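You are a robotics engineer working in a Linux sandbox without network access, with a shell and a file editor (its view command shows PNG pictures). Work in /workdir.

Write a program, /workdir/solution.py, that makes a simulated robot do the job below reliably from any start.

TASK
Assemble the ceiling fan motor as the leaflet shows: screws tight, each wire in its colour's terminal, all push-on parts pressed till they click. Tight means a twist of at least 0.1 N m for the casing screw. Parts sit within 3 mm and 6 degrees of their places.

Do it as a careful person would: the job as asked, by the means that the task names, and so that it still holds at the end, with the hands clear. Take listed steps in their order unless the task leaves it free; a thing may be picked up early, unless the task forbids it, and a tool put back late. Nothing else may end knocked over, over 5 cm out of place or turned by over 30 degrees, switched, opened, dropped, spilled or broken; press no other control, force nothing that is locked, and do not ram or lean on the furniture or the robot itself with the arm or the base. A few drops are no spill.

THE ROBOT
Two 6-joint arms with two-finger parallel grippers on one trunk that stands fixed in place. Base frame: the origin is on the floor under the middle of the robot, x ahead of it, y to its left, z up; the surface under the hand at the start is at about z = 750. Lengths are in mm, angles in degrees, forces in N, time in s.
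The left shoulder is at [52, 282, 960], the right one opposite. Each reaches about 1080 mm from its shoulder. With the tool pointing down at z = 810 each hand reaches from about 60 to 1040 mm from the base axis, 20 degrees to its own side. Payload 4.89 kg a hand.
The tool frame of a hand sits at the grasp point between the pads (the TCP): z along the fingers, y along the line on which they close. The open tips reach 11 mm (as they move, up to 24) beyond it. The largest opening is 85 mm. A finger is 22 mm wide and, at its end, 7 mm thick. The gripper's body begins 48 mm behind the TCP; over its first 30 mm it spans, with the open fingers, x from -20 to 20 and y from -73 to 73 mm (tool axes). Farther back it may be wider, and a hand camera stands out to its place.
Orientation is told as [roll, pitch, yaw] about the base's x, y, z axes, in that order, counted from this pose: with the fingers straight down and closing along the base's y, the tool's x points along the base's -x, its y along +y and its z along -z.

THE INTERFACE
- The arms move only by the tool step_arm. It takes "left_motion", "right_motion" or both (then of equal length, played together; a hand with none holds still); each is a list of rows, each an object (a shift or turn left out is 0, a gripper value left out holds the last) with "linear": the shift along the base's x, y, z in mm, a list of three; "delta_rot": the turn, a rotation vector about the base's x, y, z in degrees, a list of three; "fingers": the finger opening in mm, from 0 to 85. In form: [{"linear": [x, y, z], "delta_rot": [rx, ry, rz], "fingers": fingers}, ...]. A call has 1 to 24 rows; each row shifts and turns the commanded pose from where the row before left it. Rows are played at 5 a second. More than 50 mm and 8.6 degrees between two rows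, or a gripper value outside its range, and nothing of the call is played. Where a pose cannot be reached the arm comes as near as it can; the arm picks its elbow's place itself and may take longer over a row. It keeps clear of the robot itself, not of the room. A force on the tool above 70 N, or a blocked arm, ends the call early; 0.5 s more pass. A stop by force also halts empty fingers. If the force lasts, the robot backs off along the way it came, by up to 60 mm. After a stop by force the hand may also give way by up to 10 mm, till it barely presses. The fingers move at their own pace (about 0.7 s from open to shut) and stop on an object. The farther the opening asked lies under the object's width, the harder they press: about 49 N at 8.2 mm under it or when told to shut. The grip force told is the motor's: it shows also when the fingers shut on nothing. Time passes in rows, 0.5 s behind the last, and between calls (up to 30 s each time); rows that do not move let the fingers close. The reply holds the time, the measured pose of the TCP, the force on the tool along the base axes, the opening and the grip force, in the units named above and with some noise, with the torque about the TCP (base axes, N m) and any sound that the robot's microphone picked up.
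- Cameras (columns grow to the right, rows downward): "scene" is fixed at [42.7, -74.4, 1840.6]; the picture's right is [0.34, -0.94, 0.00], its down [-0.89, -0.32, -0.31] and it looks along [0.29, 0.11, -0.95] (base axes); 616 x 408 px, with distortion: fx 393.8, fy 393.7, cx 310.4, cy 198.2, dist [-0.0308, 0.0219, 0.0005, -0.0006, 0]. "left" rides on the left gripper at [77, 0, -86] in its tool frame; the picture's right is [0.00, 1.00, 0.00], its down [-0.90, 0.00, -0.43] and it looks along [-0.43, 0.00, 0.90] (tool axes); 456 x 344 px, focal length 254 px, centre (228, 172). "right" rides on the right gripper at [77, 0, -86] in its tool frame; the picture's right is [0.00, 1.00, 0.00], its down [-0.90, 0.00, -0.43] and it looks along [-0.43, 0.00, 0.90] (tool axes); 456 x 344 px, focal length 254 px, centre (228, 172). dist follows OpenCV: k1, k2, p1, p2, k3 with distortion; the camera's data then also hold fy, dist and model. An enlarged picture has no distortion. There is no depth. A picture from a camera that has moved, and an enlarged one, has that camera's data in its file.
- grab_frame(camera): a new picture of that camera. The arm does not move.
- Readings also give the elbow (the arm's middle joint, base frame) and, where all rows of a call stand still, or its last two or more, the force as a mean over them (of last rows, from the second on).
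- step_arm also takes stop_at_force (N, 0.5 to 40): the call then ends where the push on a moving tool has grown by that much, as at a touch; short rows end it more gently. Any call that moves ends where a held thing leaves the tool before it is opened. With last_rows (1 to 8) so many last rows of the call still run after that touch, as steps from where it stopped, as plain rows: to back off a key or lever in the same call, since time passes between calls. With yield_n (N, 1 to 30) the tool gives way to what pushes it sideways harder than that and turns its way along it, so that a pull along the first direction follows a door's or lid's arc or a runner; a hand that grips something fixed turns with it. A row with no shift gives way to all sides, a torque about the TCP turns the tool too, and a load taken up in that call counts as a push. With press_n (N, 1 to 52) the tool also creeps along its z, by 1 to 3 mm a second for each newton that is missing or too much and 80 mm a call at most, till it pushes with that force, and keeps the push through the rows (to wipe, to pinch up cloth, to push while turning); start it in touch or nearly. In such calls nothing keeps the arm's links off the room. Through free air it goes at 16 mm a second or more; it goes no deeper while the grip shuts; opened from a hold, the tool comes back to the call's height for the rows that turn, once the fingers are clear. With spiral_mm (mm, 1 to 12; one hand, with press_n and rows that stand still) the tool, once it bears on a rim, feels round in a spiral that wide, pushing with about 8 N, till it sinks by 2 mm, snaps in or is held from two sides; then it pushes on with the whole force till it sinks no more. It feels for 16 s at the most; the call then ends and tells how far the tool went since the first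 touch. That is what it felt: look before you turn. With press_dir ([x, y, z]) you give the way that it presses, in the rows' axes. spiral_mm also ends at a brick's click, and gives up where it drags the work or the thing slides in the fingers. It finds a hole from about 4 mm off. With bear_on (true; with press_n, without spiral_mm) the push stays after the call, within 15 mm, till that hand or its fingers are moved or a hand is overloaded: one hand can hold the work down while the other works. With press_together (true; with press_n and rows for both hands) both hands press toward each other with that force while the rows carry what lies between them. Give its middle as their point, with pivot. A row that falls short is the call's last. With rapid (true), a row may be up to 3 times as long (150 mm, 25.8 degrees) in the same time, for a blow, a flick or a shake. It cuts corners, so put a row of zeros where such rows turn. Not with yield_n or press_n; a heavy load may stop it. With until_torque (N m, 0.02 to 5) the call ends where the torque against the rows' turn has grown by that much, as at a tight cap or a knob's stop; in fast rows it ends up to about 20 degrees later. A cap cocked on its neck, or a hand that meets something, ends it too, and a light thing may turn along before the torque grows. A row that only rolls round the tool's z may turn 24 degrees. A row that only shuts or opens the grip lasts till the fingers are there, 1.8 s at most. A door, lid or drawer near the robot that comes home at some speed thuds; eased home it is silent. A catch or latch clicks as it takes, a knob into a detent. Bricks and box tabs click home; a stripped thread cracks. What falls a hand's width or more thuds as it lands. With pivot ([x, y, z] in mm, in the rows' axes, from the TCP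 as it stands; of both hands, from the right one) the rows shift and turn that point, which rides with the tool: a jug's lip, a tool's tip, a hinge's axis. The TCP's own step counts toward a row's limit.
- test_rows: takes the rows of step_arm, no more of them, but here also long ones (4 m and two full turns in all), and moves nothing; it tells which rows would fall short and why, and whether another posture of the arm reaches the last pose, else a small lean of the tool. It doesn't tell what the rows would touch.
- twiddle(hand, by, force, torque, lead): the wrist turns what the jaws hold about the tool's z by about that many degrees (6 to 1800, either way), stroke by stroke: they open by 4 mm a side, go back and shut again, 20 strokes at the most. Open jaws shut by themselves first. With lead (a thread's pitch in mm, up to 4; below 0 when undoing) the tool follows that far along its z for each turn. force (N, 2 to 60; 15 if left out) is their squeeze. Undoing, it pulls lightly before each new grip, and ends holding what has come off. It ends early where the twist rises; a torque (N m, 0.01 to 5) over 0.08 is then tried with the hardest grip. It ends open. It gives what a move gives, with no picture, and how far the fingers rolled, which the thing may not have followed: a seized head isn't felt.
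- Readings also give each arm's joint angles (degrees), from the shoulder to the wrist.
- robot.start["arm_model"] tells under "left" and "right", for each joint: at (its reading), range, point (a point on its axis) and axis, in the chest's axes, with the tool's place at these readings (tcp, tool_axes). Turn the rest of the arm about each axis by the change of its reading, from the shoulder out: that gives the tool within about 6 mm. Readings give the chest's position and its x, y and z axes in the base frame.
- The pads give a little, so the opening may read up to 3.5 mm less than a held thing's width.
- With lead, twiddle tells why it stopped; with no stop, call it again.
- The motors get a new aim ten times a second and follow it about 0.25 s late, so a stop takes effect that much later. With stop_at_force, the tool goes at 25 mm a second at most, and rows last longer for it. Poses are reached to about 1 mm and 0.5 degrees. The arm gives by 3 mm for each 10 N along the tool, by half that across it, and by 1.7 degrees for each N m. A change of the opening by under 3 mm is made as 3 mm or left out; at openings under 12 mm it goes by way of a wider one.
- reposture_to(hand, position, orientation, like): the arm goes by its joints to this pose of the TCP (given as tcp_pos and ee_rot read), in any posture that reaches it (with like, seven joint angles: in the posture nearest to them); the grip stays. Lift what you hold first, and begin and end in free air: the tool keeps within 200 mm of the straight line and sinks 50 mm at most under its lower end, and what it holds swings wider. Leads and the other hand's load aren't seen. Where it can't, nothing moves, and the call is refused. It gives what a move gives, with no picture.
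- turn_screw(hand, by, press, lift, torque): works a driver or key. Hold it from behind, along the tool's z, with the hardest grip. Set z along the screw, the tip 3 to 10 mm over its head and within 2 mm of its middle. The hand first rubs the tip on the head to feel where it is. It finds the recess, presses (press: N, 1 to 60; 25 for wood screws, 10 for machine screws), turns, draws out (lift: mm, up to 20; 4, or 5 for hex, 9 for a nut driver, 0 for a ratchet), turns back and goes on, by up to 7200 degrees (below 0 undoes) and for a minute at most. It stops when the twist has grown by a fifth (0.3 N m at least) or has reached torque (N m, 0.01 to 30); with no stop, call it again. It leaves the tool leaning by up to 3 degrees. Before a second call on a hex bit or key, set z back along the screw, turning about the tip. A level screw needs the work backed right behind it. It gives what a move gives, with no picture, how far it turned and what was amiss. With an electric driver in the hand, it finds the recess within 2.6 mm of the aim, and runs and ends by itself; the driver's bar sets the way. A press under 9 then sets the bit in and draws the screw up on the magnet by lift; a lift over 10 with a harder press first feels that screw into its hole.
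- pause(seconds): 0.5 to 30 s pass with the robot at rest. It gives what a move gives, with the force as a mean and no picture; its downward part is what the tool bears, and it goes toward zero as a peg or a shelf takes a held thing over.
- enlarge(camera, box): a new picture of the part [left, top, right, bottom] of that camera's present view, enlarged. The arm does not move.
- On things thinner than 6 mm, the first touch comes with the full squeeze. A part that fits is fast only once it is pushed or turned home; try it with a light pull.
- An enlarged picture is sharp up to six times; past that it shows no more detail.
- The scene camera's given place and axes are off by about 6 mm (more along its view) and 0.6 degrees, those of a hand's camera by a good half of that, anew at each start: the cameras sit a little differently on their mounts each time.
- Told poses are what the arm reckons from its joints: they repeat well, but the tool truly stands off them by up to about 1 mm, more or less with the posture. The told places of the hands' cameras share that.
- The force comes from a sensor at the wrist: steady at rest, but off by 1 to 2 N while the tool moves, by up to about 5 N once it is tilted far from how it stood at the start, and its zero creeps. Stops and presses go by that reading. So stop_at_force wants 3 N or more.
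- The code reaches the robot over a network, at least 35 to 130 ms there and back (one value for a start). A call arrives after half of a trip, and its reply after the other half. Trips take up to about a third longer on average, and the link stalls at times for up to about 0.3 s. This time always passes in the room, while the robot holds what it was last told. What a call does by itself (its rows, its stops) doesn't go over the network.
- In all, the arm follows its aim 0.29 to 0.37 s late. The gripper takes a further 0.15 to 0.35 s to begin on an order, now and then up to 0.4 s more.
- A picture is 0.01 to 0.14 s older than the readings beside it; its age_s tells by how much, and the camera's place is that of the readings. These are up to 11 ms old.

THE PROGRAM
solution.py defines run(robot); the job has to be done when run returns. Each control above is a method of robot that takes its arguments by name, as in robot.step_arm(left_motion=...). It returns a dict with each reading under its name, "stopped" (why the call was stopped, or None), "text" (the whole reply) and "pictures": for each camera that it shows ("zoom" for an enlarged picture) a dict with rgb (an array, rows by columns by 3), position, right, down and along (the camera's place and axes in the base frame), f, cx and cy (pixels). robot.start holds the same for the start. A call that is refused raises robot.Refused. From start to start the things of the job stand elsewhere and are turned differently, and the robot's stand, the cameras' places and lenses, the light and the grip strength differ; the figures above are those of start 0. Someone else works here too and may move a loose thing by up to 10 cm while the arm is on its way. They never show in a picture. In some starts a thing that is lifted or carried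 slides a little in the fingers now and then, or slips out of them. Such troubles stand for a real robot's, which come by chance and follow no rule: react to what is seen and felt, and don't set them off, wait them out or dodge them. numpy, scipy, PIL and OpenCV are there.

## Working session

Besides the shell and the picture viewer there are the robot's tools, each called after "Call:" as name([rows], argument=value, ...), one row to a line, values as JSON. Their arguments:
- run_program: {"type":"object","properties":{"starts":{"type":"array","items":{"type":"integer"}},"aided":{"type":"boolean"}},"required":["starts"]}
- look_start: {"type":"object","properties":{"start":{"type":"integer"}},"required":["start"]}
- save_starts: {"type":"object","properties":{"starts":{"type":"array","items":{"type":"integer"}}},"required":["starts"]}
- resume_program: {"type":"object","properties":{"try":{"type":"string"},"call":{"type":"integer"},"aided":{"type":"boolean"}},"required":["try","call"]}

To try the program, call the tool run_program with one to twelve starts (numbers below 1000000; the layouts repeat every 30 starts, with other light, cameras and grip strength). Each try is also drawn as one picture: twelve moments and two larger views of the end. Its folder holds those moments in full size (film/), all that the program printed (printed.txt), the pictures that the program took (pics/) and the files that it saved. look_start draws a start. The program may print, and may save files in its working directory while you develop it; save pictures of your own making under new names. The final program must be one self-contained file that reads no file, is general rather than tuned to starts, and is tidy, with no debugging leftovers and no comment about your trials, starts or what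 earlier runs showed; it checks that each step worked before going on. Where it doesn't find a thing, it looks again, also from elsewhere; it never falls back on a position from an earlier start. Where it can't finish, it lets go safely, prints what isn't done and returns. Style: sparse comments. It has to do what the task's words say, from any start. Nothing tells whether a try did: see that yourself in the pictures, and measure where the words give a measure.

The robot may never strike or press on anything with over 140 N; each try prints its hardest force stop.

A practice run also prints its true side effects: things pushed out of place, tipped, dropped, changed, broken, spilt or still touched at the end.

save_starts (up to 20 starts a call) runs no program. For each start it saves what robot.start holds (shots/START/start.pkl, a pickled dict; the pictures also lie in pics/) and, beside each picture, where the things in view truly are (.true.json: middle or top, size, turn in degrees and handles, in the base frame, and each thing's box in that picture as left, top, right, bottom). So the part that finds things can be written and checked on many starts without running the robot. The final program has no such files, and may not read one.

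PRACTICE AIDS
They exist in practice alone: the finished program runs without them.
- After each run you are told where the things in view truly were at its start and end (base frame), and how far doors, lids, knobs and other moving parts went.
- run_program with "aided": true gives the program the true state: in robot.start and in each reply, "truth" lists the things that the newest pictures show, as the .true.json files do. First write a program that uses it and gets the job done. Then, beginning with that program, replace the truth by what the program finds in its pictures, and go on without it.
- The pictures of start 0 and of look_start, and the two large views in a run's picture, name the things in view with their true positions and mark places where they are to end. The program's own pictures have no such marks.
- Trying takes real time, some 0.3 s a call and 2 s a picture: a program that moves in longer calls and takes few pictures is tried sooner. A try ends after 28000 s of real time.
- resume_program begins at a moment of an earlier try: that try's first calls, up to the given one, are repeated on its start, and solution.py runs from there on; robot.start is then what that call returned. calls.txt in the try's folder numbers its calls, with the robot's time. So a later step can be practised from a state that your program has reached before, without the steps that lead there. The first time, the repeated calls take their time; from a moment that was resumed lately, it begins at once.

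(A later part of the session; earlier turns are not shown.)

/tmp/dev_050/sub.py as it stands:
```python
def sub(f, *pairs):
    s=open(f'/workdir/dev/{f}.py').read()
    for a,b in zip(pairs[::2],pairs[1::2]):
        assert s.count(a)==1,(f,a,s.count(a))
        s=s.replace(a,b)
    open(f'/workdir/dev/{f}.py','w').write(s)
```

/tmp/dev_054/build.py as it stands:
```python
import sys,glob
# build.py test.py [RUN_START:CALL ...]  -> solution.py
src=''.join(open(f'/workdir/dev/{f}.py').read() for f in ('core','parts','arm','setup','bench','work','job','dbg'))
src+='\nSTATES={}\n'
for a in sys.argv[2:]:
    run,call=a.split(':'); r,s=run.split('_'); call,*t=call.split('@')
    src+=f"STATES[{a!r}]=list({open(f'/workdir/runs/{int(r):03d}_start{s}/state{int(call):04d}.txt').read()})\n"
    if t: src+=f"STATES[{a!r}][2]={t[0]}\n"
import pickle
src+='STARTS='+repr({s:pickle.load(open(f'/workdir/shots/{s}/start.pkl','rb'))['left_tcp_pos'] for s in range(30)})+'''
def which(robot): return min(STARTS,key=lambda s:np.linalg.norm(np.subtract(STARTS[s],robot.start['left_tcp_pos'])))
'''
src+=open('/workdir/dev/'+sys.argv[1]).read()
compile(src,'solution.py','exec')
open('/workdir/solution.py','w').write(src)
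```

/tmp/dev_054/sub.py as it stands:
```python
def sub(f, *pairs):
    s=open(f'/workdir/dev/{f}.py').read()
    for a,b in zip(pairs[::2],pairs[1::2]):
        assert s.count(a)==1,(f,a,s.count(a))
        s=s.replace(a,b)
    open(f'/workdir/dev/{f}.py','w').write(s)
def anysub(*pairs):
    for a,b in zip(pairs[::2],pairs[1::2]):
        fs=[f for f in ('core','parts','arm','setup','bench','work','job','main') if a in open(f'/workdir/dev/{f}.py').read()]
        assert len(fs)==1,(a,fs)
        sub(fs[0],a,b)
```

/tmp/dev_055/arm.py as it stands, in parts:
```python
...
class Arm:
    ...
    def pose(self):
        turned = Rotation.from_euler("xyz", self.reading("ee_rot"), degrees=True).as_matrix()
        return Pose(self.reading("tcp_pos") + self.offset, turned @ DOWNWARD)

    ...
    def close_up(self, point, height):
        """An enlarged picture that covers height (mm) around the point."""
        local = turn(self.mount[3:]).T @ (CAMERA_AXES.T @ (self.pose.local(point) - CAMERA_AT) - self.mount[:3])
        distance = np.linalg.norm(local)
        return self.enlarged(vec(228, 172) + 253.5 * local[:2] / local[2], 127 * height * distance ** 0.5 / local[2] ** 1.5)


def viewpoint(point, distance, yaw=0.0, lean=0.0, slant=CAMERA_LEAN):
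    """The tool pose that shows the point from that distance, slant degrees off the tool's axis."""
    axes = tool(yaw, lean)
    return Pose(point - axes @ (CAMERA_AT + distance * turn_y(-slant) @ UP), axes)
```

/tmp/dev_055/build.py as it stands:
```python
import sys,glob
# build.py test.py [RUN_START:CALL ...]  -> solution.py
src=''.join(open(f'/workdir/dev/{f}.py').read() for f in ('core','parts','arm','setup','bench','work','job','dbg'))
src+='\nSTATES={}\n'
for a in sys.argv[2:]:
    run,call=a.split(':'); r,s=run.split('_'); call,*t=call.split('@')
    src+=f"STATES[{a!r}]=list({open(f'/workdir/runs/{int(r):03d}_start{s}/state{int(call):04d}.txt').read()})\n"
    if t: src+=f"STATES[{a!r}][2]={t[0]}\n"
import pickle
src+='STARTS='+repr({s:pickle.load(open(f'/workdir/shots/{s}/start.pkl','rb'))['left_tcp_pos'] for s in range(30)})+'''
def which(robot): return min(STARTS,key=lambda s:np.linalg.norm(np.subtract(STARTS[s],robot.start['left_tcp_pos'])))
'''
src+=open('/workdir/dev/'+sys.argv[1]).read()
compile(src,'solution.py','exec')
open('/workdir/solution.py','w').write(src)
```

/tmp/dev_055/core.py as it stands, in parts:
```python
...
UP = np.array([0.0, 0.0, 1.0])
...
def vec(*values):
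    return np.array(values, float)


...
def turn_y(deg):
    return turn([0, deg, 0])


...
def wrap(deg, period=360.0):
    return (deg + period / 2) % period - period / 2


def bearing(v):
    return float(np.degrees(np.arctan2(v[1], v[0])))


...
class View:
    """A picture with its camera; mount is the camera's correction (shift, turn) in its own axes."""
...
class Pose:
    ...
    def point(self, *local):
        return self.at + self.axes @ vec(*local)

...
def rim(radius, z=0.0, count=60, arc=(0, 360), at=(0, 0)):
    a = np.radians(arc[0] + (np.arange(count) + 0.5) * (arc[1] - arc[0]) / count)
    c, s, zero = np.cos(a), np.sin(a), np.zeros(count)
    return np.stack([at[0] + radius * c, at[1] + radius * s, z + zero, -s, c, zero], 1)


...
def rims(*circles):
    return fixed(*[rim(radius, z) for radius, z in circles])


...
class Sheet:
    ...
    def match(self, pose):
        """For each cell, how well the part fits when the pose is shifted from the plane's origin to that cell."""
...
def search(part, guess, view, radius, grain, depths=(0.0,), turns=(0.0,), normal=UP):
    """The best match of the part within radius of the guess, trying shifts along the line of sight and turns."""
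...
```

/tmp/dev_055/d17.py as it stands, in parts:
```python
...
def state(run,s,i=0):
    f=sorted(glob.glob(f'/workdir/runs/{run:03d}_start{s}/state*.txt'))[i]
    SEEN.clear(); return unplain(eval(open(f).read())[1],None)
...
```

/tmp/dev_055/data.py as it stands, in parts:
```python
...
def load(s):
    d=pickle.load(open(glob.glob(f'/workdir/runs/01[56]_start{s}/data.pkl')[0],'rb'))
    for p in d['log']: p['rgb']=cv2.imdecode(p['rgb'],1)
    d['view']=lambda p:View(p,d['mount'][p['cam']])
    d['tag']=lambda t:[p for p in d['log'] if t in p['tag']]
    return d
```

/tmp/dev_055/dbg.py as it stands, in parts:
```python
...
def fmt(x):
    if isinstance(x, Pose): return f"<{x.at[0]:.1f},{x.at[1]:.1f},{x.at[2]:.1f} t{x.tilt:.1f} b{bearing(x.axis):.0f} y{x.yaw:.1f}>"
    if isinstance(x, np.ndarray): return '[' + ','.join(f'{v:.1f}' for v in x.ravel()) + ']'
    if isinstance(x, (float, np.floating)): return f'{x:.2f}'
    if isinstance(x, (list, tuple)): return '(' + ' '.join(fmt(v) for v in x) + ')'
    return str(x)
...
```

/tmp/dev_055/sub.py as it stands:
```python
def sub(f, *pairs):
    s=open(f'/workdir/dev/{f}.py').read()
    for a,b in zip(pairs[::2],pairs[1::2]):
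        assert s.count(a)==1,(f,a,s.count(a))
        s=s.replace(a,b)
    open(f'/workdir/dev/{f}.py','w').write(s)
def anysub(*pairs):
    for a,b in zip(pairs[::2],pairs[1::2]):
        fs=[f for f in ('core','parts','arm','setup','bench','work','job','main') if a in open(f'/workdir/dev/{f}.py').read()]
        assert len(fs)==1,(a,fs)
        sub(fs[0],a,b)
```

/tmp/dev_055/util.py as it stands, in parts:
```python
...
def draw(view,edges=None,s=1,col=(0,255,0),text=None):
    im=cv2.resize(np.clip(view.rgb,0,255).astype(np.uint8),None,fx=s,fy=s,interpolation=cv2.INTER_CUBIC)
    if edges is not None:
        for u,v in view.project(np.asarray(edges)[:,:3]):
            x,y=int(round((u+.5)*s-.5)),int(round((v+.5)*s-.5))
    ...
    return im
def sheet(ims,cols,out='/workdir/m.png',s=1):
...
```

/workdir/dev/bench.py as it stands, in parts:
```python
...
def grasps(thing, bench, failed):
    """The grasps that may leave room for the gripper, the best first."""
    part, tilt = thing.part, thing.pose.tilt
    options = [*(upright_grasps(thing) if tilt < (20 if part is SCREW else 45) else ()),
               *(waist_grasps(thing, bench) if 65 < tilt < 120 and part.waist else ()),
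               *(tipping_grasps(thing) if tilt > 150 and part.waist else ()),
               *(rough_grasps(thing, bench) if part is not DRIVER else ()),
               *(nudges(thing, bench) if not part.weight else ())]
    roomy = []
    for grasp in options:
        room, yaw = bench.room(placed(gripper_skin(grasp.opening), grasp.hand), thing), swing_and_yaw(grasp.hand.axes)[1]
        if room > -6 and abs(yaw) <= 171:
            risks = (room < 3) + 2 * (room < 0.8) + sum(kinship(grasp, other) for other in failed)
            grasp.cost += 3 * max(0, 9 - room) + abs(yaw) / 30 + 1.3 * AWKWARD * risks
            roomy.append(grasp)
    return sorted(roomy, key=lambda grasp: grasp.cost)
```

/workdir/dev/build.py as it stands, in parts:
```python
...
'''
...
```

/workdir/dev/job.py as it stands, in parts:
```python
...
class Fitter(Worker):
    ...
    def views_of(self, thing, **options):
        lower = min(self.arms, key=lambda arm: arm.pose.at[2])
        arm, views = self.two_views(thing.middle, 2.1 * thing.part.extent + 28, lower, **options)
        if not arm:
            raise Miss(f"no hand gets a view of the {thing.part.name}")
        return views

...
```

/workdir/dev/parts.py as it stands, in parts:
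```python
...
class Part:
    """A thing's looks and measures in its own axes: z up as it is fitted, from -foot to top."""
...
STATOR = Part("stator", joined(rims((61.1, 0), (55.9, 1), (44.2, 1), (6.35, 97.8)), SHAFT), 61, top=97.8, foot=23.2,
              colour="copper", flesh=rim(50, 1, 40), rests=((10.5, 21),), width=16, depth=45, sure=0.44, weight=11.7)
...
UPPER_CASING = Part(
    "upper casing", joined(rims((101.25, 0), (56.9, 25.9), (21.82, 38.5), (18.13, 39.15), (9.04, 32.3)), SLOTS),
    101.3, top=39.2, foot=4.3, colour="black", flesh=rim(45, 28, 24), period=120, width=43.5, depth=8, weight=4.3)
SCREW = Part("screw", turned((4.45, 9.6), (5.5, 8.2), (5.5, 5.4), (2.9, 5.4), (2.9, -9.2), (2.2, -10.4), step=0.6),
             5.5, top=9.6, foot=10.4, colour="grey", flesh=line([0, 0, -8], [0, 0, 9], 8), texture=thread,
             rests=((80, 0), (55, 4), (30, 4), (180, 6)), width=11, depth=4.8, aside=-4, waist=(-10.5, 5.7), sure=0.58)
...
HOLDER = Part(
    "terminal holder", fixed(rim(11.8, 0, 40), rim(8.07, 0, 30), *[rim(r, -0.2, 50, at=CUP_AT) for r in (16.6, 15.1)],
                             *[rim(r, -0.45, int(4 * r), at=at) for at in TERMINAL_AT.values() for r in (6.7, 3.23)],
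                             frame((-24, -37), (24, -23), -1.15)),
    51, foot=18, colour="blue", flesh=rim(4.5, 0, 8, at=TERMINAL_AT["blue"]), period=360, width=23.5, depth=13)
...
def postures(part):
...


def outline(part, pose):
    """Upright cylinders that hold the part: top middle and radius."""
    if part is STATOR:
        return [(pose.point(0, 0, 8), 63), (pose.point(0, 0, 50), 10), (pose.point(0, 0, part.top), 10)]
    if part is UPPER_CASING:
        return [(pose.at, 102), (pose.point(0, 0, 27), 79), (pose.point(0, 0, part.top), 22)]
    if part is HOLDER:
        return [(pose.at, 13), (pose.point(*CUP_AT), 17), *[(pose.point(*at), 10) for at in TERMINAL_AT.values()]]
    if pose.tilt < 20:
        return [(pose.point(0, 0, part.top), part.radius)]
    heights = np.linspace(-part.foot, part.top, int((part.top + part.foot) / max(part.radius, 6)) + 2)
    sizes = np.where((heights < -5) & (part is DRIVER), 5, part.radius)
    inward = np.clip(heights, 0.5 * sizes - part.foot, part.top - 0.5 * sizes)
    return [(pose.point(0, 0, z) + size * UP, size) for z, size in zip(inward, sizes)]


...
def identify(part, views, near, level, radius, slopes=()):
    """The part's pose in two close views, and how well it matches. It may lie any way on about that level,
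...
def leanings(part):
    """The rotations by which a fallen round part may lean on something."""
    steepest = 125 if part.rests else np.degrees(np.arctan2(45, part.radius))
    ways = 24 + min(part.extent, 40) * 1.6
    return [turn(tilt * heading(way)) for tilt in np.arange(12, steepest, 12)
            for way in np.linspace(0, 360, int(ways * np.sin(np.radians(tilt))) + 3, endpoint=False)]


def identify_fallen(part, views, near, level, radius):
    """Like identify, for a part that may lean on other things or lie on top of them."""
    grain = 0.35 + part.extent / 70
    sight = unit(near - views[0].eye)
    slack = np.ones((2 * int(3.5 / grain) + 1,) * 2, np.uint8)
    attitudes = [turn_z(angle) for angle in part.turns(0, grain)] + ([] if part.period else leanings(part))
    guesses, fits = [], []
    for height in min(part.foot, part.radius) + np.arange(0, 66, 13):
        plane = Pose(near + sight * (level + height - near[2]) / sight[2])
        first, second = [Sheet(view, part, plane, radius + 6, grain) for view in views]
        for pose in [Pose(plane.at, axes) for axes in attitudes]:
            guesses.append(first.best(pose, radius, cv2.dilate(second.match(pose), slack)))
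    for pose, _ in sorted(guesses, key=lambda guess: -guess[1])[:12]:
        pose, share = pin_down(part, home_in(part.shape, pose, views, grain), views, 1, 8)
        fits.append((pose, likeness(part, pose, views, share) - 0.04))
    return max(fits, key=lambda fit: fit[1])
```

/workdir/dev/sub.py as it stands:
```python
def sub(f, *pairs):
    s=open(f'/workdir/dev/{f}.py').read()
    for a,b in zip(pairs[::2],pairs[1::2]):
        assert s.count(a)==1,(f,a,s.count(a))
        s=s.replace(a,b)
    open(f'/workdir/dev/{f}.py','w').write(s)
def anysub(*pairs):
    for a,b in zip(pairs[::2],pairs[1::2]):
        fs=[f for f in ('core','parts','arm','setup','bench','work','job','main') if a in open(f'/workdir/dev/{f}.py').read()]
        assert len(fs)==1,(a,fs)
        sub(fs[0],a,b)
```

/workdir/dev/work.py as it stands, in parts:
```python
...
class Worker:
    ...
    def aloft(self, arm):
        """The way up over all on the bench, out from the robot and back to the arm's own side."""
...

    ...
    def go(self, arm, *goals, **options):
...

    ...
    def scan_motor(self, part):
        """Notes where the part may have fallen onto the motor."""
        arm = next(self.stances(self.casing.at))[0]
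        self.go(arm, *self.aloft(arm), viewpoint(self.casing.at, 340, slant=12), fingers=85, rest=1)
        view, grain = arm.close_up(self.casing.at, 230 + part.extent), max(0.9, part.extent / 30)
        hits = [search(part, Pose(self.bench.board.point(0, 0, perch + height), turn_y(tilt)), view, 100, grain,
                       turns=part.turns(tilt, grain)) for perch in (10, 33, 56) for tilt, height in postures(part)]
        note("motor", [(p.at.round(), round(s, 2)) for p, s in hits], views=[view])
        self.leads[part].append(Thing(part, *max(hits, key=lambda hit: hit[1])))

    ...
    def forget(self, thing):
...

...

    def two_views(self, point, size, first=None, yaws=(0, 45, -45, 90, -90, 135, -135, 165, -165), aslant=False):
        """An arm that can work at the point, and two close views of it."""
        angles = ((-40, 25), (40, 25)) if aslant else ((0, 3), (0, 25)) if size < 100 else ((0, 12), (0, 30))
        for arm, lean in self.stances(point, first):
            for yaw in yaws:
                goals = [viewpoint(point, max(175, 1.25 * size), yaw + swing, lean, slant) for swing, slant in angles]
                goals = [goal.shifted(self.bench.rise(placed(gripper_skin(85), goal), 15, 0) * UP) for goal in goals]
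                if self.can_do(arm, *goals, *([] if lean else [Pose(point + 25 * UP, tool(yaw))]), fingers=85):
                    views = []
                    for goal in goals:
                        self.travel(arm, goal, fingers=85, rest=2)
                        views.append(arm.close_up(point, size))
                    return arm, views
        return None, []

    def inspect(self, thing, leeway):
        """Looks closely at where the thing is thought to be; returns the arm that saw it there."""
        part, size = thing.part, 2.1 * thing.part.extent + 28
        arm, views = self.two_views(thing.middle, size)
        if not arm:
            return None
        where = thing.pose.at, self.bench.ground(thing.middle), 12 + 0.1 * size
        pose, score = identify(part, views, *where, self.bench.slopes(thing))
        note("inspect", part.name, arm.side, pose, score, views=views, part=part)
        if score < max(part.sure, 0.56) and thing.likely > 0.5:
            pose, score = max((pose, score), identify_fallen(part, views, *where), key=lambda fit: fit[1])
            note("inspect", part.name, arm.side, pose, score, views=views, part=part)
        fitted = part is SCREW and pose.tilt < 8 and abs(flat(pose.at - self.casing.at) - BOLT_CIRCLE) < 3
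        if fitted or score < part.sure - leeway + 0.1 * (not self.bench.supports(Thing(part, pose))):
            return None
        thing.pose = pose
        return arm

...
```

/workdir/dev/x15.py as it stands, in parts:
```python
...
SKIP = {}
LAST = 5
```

```bash
cd /workdir && cp /tmp/solution_057.py solution.py; ls runs/058_start305/state*; grep -v "^  " runs/058_start305/log.txt | tail -12 | cut -c1-200; cat dev/x10.py; cat runs/057_start305/pics/376_zoom.json | cut -c1-400
```

```text
runs/058_start305/state0062.txt
runs/058_start305/state0094.txt
runs/058_start305/state0127.txt
runs/058_start305/state0162.txt
runs/058_start305/state0195.txt
#155 t236 insert 0.28 [565.7,60.1,870.5]
#155 t236 let go 0.28 0
#162 t243 measure stator <564.2,60.2,792.1 t0.0 b0 y0.0> <564.7,60.2,790.6 t1.5 b176 y0.0> 0.63
#162 t243 STEP 4 spacer
#167 t247 measure shaft <563.8,60.2,889.6 t0.0 b0 y0.0> <564.2,60.3,889.4 t1.0 b9 y0.0> 0.83
#173 t259 inspect spacer left <369.8,371.0,770.8 t0.8 b3 y-0.0> 0.87
#174 t259 pick spacer left <370.2,371.0,798.3 t180.0 b0 y180.0> 22.80 36.80 0.00
#184 t275 in hand spacer <0.5,-0.1,27.8 t179.5 b176 y-7.8> <0.9,0.1,27.4 t179.6 b-167 y26.3> 0.94
#188 t288 insert 13.08 [565.0,60.3,832.5]
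#188 t288 let go 13.08 0
#195 t296 measure spacer <564.2,60.3,805.1 t0.0 b0 y0.0> <564.0,60.5,803.8 t0.9 b-15 y0.0> 0.90
#195 t296 DONE


def run(robot):
    j = Fitter(Spy(robot))
    rng = np.random.default_rng(int(robot.start['pictures']['scene']['rgb'].sum()) + SALT)
    armed = {'step': False, 'now': False}
    pick0, play0 = Worker.pick, Arm.play
    def pick(self, arm, thing, grasp):
        pick0(self, arm, thing, grasp)
        armed['now'], armed['step'] = armed['step'], False
    def play(self, rows, **options):
        if not (armed['now'] and self.load and len(rows) >= 6):
            return play0(self, rows, **options)
        armed['now'] = False
        k = min(len(rows), int(rng.integers(3, 10)))
        rows = [dict(r) for r in rows[:k]]
        rows[k - 3]['fingers'] = max(13, self.opening + 8)
        note('DROP', self.load.part.name, k)
        play0(self, rows, **options)
        play0(self, [{'fingers': max(13, self.opening + 8)}] + [{}] * 3)
        if self.load.part.depth > 20: play0(self, [{'linear': [0, 0, 15]}] * 2)
        play0(self, [{'fingers': 0}])
        return {'stopped': 'dropped'}
    Worker.pick, Arm.play = pick, play
    steps = j.steps()
    steps[10:13] = [('driver', j.persist, j.hold, DRIVER)]
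    for i, (name, step, *arguments) in enumerate(steps):
        try:
            armed['step'] = name != 'putting the screwdriver back' and (name != 'screw' or i == 8)
            note('STEP', i, name); step(*arguments); checkpoint(j, i + 1)
        except Exception as e:
            note('FAILED', repr(e), trace=not isinstance(e, Stuck)); print('FAILED', i, name, repr(e))
            armed['step'] = armed['now'] = False
            j.withdraw()
            j.link.robot.grab_frame(camera='scene')
            for t in SPY.truth: LOG.write(f"   truth {t['name']} {t['centre']} z{t['foot_top_z']} tilt {t['tilt']} yaw {t['yaw']}\n")
            if name in ('stator', 'upper casing', 'terminal holder'): break
    note('DONE')
    j.withdraw()
SALT = 0
{"position": [491.7, 59.1, 1107.2], "right": [-0.0013, 1.0, 0.0009], "down": [0.903, 0.0009, 0.4297], "along": [0.4297, 0.0014, -0.903], "f": 334.8, "cx": 229.3, "cy": 227.2, "age_s": 0.033}
```

```bash
cd /workdir && cp -r dev /tmp/dev_057 && python3 - <<'E'
exec(open('dev/sub.py').read())
sub('parts','''    steepest = 125 if part.rests else np.degrees(np.arctan2(45, part.radius))
''','''    steepest = 125 if part.rests else 65 if part is UPPER_CASING else np.degrees(np.arctan2(45, part.radius))
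''','''([] if part.period else leanings(part))''','''([] if part is HOLDER else leanings(part))''',
'''np.arange(0, 66, 13):''','''np.linspace(0, max(65, 0.9 * part.radius), 6):''',
'''    """Upright cylinders that hold the part: top middle and radius."""
    if part is STATOR:
        return [(pose.point(0, 0, 8), 63), (pose.point(0, 0, 50), 10), (pose.point(0, 0, part.top), 10)]
    if part is UPPER_CASING:
        return [(pose.at, 102), (pose.point(0, 0, 27), 79), (pose.point(0, 0, part.top), 22)]
''','''    """Upright cylinders that hold the part: top middle and radius."""
    brim = [(pose.point(*edge[:3]) + 6 * UP, 15) for edge in rim(part.radius - 8, 0, 24 * (pose.tilt > 15))]
    if part is STATOR:
        return [(pose.point(0, 0, 8), 63), (pose.point(0, 0, 50), 10), (pose.point(0, 0, part.top), 10), *brim]
    if part is UPPER_CASING:
        return [(pose.at, 102), (pose.point(0, 0, 27), 79), (pose.point(0, 0, part.top), 22), *brim]
''')
sub('work','''        self.go(arm, *self.aloft(arm), viewpoint(self.casing.at, 340, slant=12), fingers=85, rest=1)
        view, grain = arm.close_up(self.casing.at, 230 + part.extent), max(0.9, part.extent / 30)
        hits = [search(part, Pose(self.bench.board.point(0, 0, perch + height), turn_y(tilt)), view, 100, grain,
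                       turns=part.turns(tilt, grain)) for perch in (10, 33, 56) for tilt, height in postures(part)]
''','''        overhang = 0.8 * part.radius if part.weight else 0
        self.go(arm, *self.aloft(arm), viewpoint(self.casing.at, 340 + overhang, slant=12), fingers=85, rest=1)
        view, grain = arm.close_up(self.casing.at, 230 + part.extent + 2 * overhang), max(0.9, part.extent / 30)
        lies = [(tilt, perch + height) for perch in (10, 33, 56) for tilt, height in postures(part)]
        lies += [(tilt, part.foot + part.radius * np.sin(np.radians(tilt))) for tilt in range(12, 61, 8) if overhang]
        hits = [search(part, Pose(self.bench.board.point(0, 0, height), turn_y(tilt)), view, 100 + overhang, grain,
                       turns=part.turns(tilt, grain)) for tilt, height in lies]
''','"""Notes where the part may have fallen onto the motor."""','"""Notes where the part may have fallen onto the motor, or lean on it."""')
sub('bench','if tilt < (20 if part is SCREW else 45) else ()','if tilt < {SCREW: 20, UPPER_CASING: 65}.get(part, 45) else ()')
E
cat > /tmp/a.py <<'E'
__name__='x'
exec(open('/workdir/dev/t29.py').read())
j=state(58,305,4)
def V(n):
    p=json.load(open(f'/workdir/runs/057_start305/pics/{n}_zoom.json')); p['rgb']=np.array(Image.open(f'/workdir/runs/057_start305/pics/{n}_zoom.png').convert('RGB')); return View(p,j.left.mount,j.left.offset)
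part=UPPER_CASING; view=V(376); grain=part.extent/30; t0=time.time()
lies = [(tilt, perch + height) for perch in (10, 33, 56) for tilt, height in postures(part)]
lies += [(tilt, part.foot + part.radius * np.sin(np.radians(tilt))) for tilt in range(12, 61, 8)]
hits = [search(part, Pose(j.bench.board.point(0, 0, height), turn_y(tilt)), view, 180, grain, turns=part.turns(tilt, grain)) for tilt, height in lies]
for h in hits: print(fmt(h))
print(time.time()-t0)
best=max(hits,key=lambda h:h[1]); vs=[V(379),V(381)]
r=identify_fallen(part,vs,best[0].at,762,36); print(fmt(r),time.time()-t0)
sheet([draw(view,part.shape,best[0])]+[draw(v,part.shape,r[0]) for v in vs],3,1.1)
E
python3 /tmp/a.py
```

```text
(<594.1,80.5,777.1 t0.0 b0 y5.0> 0.27)
(<567.1,77.1,800.1 t0.0 b0 y85.0> 0.25)
(<546.9,73.7,823.1 t0.0 b0 y75.0> 0.26)
(<584.0,83.9,788.1 t12.0 b-25 y-25.0> 0.28)
(<573.9,77.1,801.7 t20.0 b15 y15.0> 0.28)
(<557.0,144.7,814.6 t28.0 b65 y65.0> 0.28)
(<563.8,151.4,826.6 t36.0 b100 y100.0> 0.33)
(<590.8,137.9,837.5 t44.0 b75 y75.0> 0.34)
(<584.0,53.5,846.9 t52.0 b-30 y-30.0> 0.39)
(<526.6,114.3,854.8 t60.0 b-125 y-125.0> 0.42)
2.749917984008789
(<561.1,139.2,830.1 t39.6 b96 y-16.3> 0.43) 29.708633422851562
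```

View /workdir/m.png

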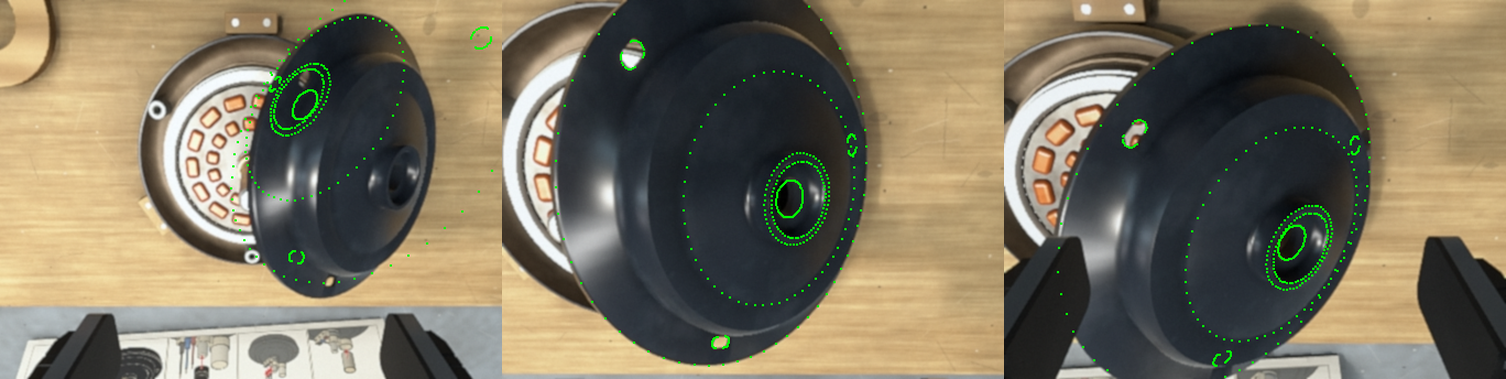

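```bash
cd /workdir && python3 - <<'E'
exec(open('dev/sub.py').read())
sub('parts','''SCREW = Part("screw",''','''UPPER_BRIM = replace(UPPER_CASING, shape=rims((101.25, 0)), flesh=rim(93, 0, 24), period=0)
SCREW = Part("screw",''')
sub('work','''for tilt in range(12, 61, 8) if overhang]
        hits = [search(part, Pose(self.bench.board.point(0, 0, height), turn_y(tilt)), view, 100 + overhang, grain,
                       turns=part.turns(tilt, grain)) for tilt, height in lies]
''','''for tilt in range(12, 61, 4) if overhang]
        shown = UPPER_BRIM if part is UPPER_CASING else part
        hits = [search(shown, Pose(self.bench.board.point(0, 0, height), turn_y(tilt)), view, 100 + overhang, grain,
                       turns=shown.turns(tilt, grain)) for tilt, height in lies]
''','''    def two_views(self, point, size, first=None, yaws=(0, 45, -45, 90, -90, 135, -135, 165, -165), aslant=False):
''','''    def two_views(self, point, size, yaws, first=None, aslant=False):
''','''        arm, views = self.two_views(thing.middle, size)
''','''        leaning = part.weight > 0 and thing.pose.tilt > 15
        yaws = wrap(leaning * bearing(-thing.pose.axis) + vec(0, 45, -45, 90, -90, 135, -135, 165, -165))
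        arm, views = self.two_views(thing.middle, size, np.clip(yaws, -165, 165))
''','''        fitted = part is SCREW and''','''        if part.weight and not leaning and pose.tilt > 15 and score > 0.3:  # it is seen better from the side that it faces
            thing.pose = pose
            return self.inspect(thing, leeway)
        fitted = part is SCREW and''','and thing.likely > 0.5:','and (thing.likely > 0.5 or leaning):')
sub('job','2.1 * thing.part.extent + 28, lower, **options)','2.1 * thing.part.extent + 28, first=lower, **options)')
E
sed -i 's/^part=UPPER_CASING; view/part=UPPER_BRIM; view/; s/range(12, 61, 8)/range(12,61,4)/; /^best=/,$d' /tmp/a.py; python3 /tmp/a.py
sed -i 's/^LAST = 5/LAST = 7/' dev/x15.py
python3 - <<'E'
s=open('/workdir/dev/x15.py').read()
s=s.replace("    try:\n","    if key:\n        t = j.leads[UPPER_CASING].pop(0); j.forget(t); j.found_at[UPPER_CASING] = t.pose\n",1)
open('/workdir/dev/x16.py','w').write(s)
E
python3 dev/build.py x16.py 58_305:195@326
```

```text
(<567.1,63.6,777.1 t0.0 b0 y0.0> 0.43)
(<570.5,104.1,800.1 t0.0 b0 y0.0> 0.52)
(<557.0,100.8,823.1 t0.0 b0 y0.0> 0.63)
(<557.0,121.0,788.1 t12.0 b72 y72.0> 0.48)
(<570.5,104.1,795.0 t16.0 b0 y0.0> 0.49)
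(<560.4,104.1,801.7 t20.0 b180 y180.0> 0.55)
(<546.9,100.8,808.3 t24.0 b-161 y-161.4> 0.60)
(<540.1,104.1,814.6 t28.0 b169 y169.4> 0.63)
(<536.7,104.1,820.8 t32.0 b171 y170.5> 0.65)
(<536.7,94.0,826.6 t36.0 b-171 y-171.4> 0.69)
(<536.7,90.6,832.2 t40.0 b-164 y-164.3> 0.65)
(<533.4,87.3,837.5 t44.0 b-166 y-165.6> 0.63)
(<526.6,90.6,842.4 t48.0 b177 y176.6> 0.66)
(<533.4,90.6,846.9 t52.0 b171 y170.5> 0.63)
(<563.8,141.3,851.1 t56.0 b96 y96.0> 0.64)
(<560.4,100.8,854.8 t60.0 b-105 y-104.5> 0.60)
2.7199971675872803Traceback (most recent call last):
  File "/workdir/dev/build.py", line 14, in <module>
    compile(src,'solution.py','exec')
    ~~~~~~~^^^^^^^^^^^^^^^^^^^^^^^^^^
  File "solution.py", line 2231
    except Exception as e:
    ^^^^^^
SyntaxError: invalid syntax
```

Call:
resume_program(try="057_start305", call=220, aided=true)

```text
start 305: the program ran to its end; ended at 392 s after 51 calls; force stops 0; side effects: none; picture: runs/059_start305/film.png
truly, at the start (base frame, mm): fan rotor middle [624.0, -155.0, 773.0], turned -90.0 degrees; wound stator middle [394.0, -167.0, 825.0], turned -34.0 degrees; brass spacer middle [370.0, 371.0, 770.0], turned 14.0 degrees; upper fan casing middle [594.0, 366.0, 784.0], turned 107.0 degrees; stop collar middle [414.0, 210.0, 775.0], turned -90.0 degrees; red-sealed bearing middle [414.0, 405.0, 775.0], turned -90.0 degrees; blue-sealed bearing middle [414.0, 335.0, 775.0], turned -90.0 degrees; casing screw middle [381.0, 277.0, 766.0], turned -127.0 degrees; casing screw middle [573.0, 204.0, 766.0], turned 155.0 degrees; casing screw middle [360.0, 248.0, 765.0], turned 180.0 degrees; nylon terminal holder middle [403.0, -8.0, 771.0], turned -78.0 degrees; running capacitor middle [371.0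, -328.0, 776.0], turned -151.0 degrees; red wire tail middle [574.0, -270.0, 798.0], turned -90.0 degrees; blue wire tail middle [484.0, -270.0, 798.0], turned -90.0 degrees; black wire tail middle [529.0, -270.0, 798.0], turned -90.0 degrees; rubber shaft cap middle [667.0, -287.0, 770.0], turned -49.0 degrees
truly, at the end (base frame, mm): fan rotor middle [569.0, 16.0, 785.0], turned -58.0 degrees; wound stator middle [569.0, 16.0, 829.0], turned 44.0 degrees; brass spacer middle [569.0, 15.0, 805.0], turned 5.0 degrees; upper fan casing middle [642.0, 201.0, 791.0], turned 1.0 degrees; stop collar middle [421.0, 170.0, 775.0], turned -90.0 degrees; blue-sealed bearing middle [422.0, 295.0, 775.0], turned -90.0 degrees; casing screw middle [388.0, 237.0, 766.0], turned -128.0 degrees; casing screw middle [343.0, 219.0, 754.0], turned -101.0 degrees; nylon terminal holder middle [409.0, -48.0, 771.0], turned -78.0 degrees; running capacitor middle [381.0, -366.0, 776.0], turned 29.0 degrees; red wire tail middle [580.0, -311.0, 798.0], turned -90.0 degrees; blue wire tail middle [489.0, -311.0, 798.0], turned -90.0 degrees; black wire tail middle [534.0, -311.0, 798.0], turned -90.0 degrees; rubber shaft cap middle [673.0, -328.0, 770.0], turned -50.0 degrees
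Stopped because the left camera's views of the bearing seat disagree. Not done: finding the parts, red bearing, rotor, stator, spacer, upper casing, blue bearing, screw, screw, screw, tightening a screw, tightening a screw, tightening a screw, putting the screwdriver back, finding how the motor stands, stop collar, terminal holder, turning the holder, capacitor, red wire, blue wire, black wire, rubber cap, turning the holder.
```

```bash
cd /workdir && grep -v "^  [0-9]" runs/059_start305/log.txt | cut -c1-210 | tail -70
```

```text
grep: runs/059_start305/log.txt: No such file or directory
```

```bash
cd /workdir && python3 - <<'E'
exec(open('dev/sub.py').read())
import re
sub('parts','''UPPER_BRIM = replace(UPPER_CASING, shape=rims((101.25, 0)), flesh=rim(93, 0, 24), period=0)
''','')
get=lambda f: re.search(r'    def scan_motor.*?\n\n',open(f).read(),re.S)[0]
sub('work',get('dev/work.py'),get('/tmp/dev_057/work.py'),'(thing.likely > 0.5 or leaning)','(thing.likely > 0.5 or part.weight)')
sub('parts','''    slack = np.ones(''','''    radius = max(radius, 0.65 * part.radius)
    slack = np.ones(''')
s=open('/workdir/dev/x15.py').read()
s=s.replace("    try:\n","    if key:\n        t = j.leads[UPPER_CASING].pop(0); j.forget(t); j.found_at[UPPER_CASING] = t.pose\n    try:\n",1)
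open('/workdir/dev/x16.py','w').write(s)
E
sed -i '/^part=UPPER/,$d' /tmp/a.py; cat >> /tmp/a.py <<'E'
for a,b in ((254,256),(279,281),(289,291),(379,381)):
    vs=[V(a),V(b)]; t0=time.time(); near=aim(vs)
    print(a,fmt(near),fmt(identify(UPPER_CASING,vs,near,762,36)),fmt(identify_fallen(UPPER_CASING,vs,near,762,36)),time.time()-t0)
E
python3 /tmp/a.py; grep -h "inspect upper" runs/05[45]*/log.txt | awk '{print $NF}' | sort -n | tr '\n' ' '; python3 dev/build.py x16.py 58_305:195@326 && echo built
```

```text
254 [563.0,60.6,778.4] (<588.3,80.4,790.7 t0.4 b142 y148.8> 0.19) (<583.6,17.9,799.9 t65.8 b-66 y-38.8> 0.26) 34.54011797904968
279 [565.8,82.6,777.6] (<591.4,67.8,788.6 t1.1 b-104 y47.3> 0.21) (<562.6,141.2,827.5 t36.2 b99 y-17.5> 0.27) 32.077842473983765
289 [562.8,149.7,785.5] (<576.2,163.5,766.3 t1.4 b-23 y162.9> 0.17) (<560.9,139.1,830.2 t39.9 b95 y-16.3> 0.41) 32.539013385772705
379 [569.3,141.6,785.8] (<571.4,163.9,793.4 t0.4 b-143 y151.9> 0.17) (<561.1,139.1,830.0 t39.6 b96 y-16.3> 0.41) 33.72360396385193
0.19 0.20 0.22 0.25 0.25 0.73 0.79 0.79 0.80 0.80 0.80 0.81 0.81 0.82 0.82 0.82 0.82 0.82 0.83 0.83 0.84 0.84 0.84 0.84 0.85 0.85 0.85 0.86 0.86 0.86 built
```

```bash
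cd /workdir && sed -i 's/pose.tilt > 15 and score > 0.3:/pose.tilt > 15 and score > 0.25:/' dev/work.py && python3 dev/build.py x16.py 58_305:195@326 && echo built
```

```text
built
```

Call:
resume_program(try="057_start305", call=220, aided=true)

```text
start 305: the program ran to its end; ended at 694 s after 144 calls; force stops 0; side effects: none; picture: runs/060_start305/film.png
truly, at the start (base frame, mm): fan rotor middle [624.0, -155.0, 773.0], turned -90.0 degrees; wound stator middle [394.0, -167.0, 825.0], turned -34.0 degrees; brass spacer middle [370.0, 371.0, 770.0], turned 14.0 degrees; upper fan casing middle [594.0, 366.0, 784.0], turned 107.0 degrees; stop collar middle [414.0, 210.0, 775.0], turned -90.0 degrees; red-sealed bearing middle [414.0, 405.0, 775.0], turned -90.0 degrees; blue-sealed bearing middle [414.0, 335.0, 775.0], turned -90.0 degrees; casing screw middle [381.0, 277.0, 766.0], turned -127.0 degrees; casing screw middle [573.0, 204.0, 766.0], turned 155.0 degrees; casing screw middle [360.0, 248.0, 765.0], turned 180.0 degrees; nylon terminal holder middle [403.0, -8.0, 771.0], turned -78.0 degrees; running capacitor middle [371.0, -328.0, 776.0], turned -151.0 degrees; red wire tail middle [574.0, -270.0, 798.0], turned -90.0 degrees; blue wire tail middle [484.0, -270.0, 798.0], turned -90.0 degrees; black wire tail middle [529.0, -270.0, 798.0], turned -90.0 degrees; rubber shaft cap middle [667.0, -287.0, 770.0], turned -49.0 degrees
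truly, at the end (base frame, mm): fan rotor middle [564.0, 59.0, 785.0], turned -58.0 degrees; wound stator middle [563.0, 59.0, 829.0], turned 42.0 degrees; upper fan casing middle [563.0, 58.0, 811.0], turned 150.0 degrees; stop collar middle [414.0, 210.0, 775.0], turned -90.0 degrees; blue-sealed bearing middle [563.0, 58.0, 831.0], turned -88.0 degrees; casing screw middle [381.0, 277.0, 766.0], turned -127.0 degrees; casing screw middle [575.0, 198.0, 766.0], turned 159.0 degrees; casing screw middle [360.0, 248.0, 765.0], turned 180.0 degrees; nylon terminal holder middle [403.0, -8.0, 771.0], turned -78.0 degrees; running capacitor middle [371.0, -328.0, 776.0], turned -151.0 degrees; red wire tail middle [574.0, -270.0, 798.0], turned -90.0 degrees; blue wire tail middle [484.0, -270.0, 798.0], turned -90.0 degrees; black wire tail middle [529.0, -270.0, 798.0], turned -90.0 degrees; rubber shaft cap middle [667.0, -287.0, 770.0], turned -49.0 degrees
```

```bash
cd /workdir && grep -v "^  [0-9]\|truth wound\|truth lower" runs/060_start305/log.txt | cut -c1-190 | tail -60
```

```text
#195 t0 STEP 5 upper casing
#201 t332 measure casing rim <564.1,60.7,773.6 t0.0 b-17 y0.1> 0.49
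#207 t338 measure shaft <564.2,60.3,889.6 t0.0 b0 y0.1> <555.0,68.8,903.2 t1.0 b53 y0.1> 0.25
#213 t343 measure shaft <564.2,60.3,889.6 t0.0 b0 y0.1> <562.9,57.5,889.8 t2.6 b111 y0.1> 0.34
#219 t350 measure shaft <564.2,60.3,889.6 t0.0 b0 y0.1> <559.3,71.2,899.8 t0.9 b69 y0.1> 0.21
#225 t361 inspect upper casing right <666.3,-286.4,747.0 t2.5 b-49 y46.3> 0.03
   truth upper fan casing [560,150,843] z[735,950] tilt 40 yaw 141
#225 t361 inspect upper casing right <601.3,-329.7,778.3 t79.8 b-93 y-5.1> 0.17
   truth upper fan casing [560,150,843] z[735,950] tilt 40 yaw 141
#251 t411 spot upper casing (([18.0,17.0] 0.41))
#257 t423 inspect upper casing left <592.1,70.5,790.9 t1.3 b-108 y125.9> 0.20
   truth upper fan casing [560,150,843] z[735,950] tilt 40 yaw 141
#257 t423 inspect upper casing left <584.8,23.3,807.9 t67.4 b-65 y-21.5> 0.31
   truth upper fan casing [560,150,843] z[735,950] tilt 40 yaw 141
#263 t464 inspect upper casing right <558.4,17.0,791.5 t0.8 b-131 y58.1> 0.22
   truth upper fan casing [560,150,843] z[735,950] tilt 40 yaw 141
#263 t464 inspect upper casing right <620.9,-20.1,751.6 t65.1 b123 y1.6> 0.24
   truth upper fan casing [560,150,843] z[735,950] tilt 40 yaw 141
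#267 t499 spot upper casing (([11.0,40.0] 0.24))
#273 t511 inspect upper casing left <564.0,128.8,773.1 t0.3 b-103 y89.3> 0.12
   truth upper fan casing [560,150,843] z[735,950] tilt 40 yaw 141
#273 t511 inspect upper casing left <561.0,138.8,830.2 t40.2 b96 y-16.0> 0.43
   truth upper fan casing [560,150,843] z[735,950] tilt 40 yaw 141
#279 t548 inspect upper casing left <558.8,147.5,779.6 t2.9 b56 y82.7> 0.26
   truth upper fan casing [560,150,843] z[735,950] tilt 40 yaw 141
#279 t548 inspect upper casing left <561.3,138.8,830.2 t39.7 b96 y-16.6> 0.60
   truth upper fan casing [560,150,843] z[735,950] tilt 40 yaw 141
#280 t548 pick upper casing left <557.6,172.6,871.2 t140.3 b-84 y-167.6> 43.50 57.50 13.83
#291 t597 in hand upper casing <-0.7,1.0,53.2 t179.5 b-117 y109.3> <-0.3,0.3,53.3 t179.9 b-116 y112.8> 0.70
   truth upper fan casing [562,56,921] z[898,944] tilt 1 yaw 151
#296 t613 insert 0.35 [562.7,57.2,847.5]
#296 t613 let go 0.35 0
#303 t621 measure upper casing <562.9,57.5,794.3 t0.0 b0 y0.1> <564.0,58.6,793.7 t0.4 b-170 y0.5> 0.66
   truth upper fan casing [564,58,811] z[789,832] tilt 0 yaw 150
#303 t621 STEP 6 blue bearing
#308 t625 measure shaft <562.9,57.5,889.6 t0.0 b0 y0.1> <564.0,60.0,889.9 t0.5 b-126 y0.1> 0.83
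#313 t631 inspect blue bearing left <413.6,335.0,781.5 t0.2 b102 y-0.0> 0.92
   truth blue-sealed bearing [414,335,775] z[770,781] tilt 0 yaw -90
#314 t631 pick blue bearing left <413.6,335.0,799.6 t180.0 b0 y180.0> 35 49 0.00
#322 t645 in hand blue bearing <0.2,0.2,18.5 t180.0 b24 y47.9> <0.0,-0.1,18.3 t179.6 b-105 y149.6> 0.94
   truth blue-sealed bearing [564,59,902] z[896,907] tilt 1 yaw -90
#326 t656 insert 4.56 [564.0,60.2,855.6]
#328 t675 spiral 1.36
#328 t675 let go 1.36 0
#336 t688 thumb 1 -1.08
#337 t689 DONE
```

```bash
cd /workdir && python3 - <<'E'
import glob,re,collections
n=0
for lg in sorted(glob.glob('runs/03[268]_start*/log.txt')+glob.glob('runs/048_start*/log.txt')+glob.glob('runs/05[45]_start*/log.txt')):
    n+=1; last=None; prev=[]
    for l in open(lg):
        m=re.match(r'#(\d+) t(\d+) (pick|handover)',l)
        if m: last=(m[3],int(m[1]),int(m[2]))
        m=re.match(r' +\d+ ([LR]\w+) .*?p\[([^]]*)\]',l)
        if m: prev.append((m[1],[round(float(x)) for x in m[2].split(',')]))
        m=re.match(r"#(\d+) t(\d+) TROUBLE .*the (.*) slipped out",l)
        if m: print(lg[5:-8].replace('_start','_'),m[3],last[0],'+calls',int(m[1])-last[1],'+s',int(m[2])-last[2],prev[-1][1])
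print(n)
E
```

```text
032_12 screwdriver handover +calls 188 +s 920 [492, -248, 998]
036_45 rotor pick +calls 8 +s 15 [712, -232, 814]
036_47 spacer pick +calls 9 +s 21 [455, -184, 902]
036_47 blue bearing pick +calls 8 +s 13 [262, 285, 824]
036_49 screw pick +calls 9 +s 18 [311, 361, 847]
036_49 screwdriver pick +calls 9 +s 19 [534, -338, 884]
038_125 rotor pick +calls 8 +s 13 [624, -224, 817]
038_127 red bearing pick +calls 9 +s 17 [381, 243, 822]
038_127 screw pick +calls 11 +s 26 [503, -187, 909]
038_127 black wire pick +calls 20 +s 41 [482, 28, 849]
038_129 spacer pick +calls 10 +s 22 [407, 393, 851]
038_135 blue bearing pick +calls 9 +s 14 [331, 346, 844]
038_139 red bearing pick +calls 10 +s 15 [415, 239, 834]
048_197 screw pick +calls 9 +s 25 [436, 227, 903]
054_231 screw pick +calls 10 +s 23 [606, 211, 844]
054_235 screw pick +calls 10 +s 20 [335, 232, 812]
054_235 blue wire pick +calls 12 +s 24 [451, 28, 983]
054_268 screw pick +calls 11 +s 24 [379, 135, 833]
054_268 black wire pick +calls 12 +s 25 [419, -135, 965]
055_231 screw handover +calls 12 +s 21 [614, 148, 895]
055_231 screw pick +calls 8 +s 19 [533, 139, 812]
055_243 red bearing pick +calls 8 +s 14 [414, 306, 823]
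055_243 screwdriver pick +calls 9 +s 18 [582, -377, 894]
055_245 upper casing pick +calls 10 +s 16 [587, 295, 866]
055_245 screw pick +calls 9 +s 21 [459, 268, 859]
055_245 black wire pick +calls 10 +s 21 [563, -71, 919]
055_255 rotor pick +calls 10 +s 18 [707, -228, 974]
055_255 screw pick +calls 11 +s 22 [331, 148, 813]
055_255 blue wire pick +calls 12 +s 23 [444, -2, 932]
055_268 blue bearing pick +calls 8 +s 14 [326, 121, 839]
055_268 blue bearing pick +calls 9 +s 15 [329, 114, 838]
055_268 screw pick +calls 11 +s 23 [327, 159, 835]
055_268 screw pick +calls 9 +s 21 [493, -190, 813]
055_268 screwdriver pick +calls 8 +s 18 [397, -445, 817]
68
```

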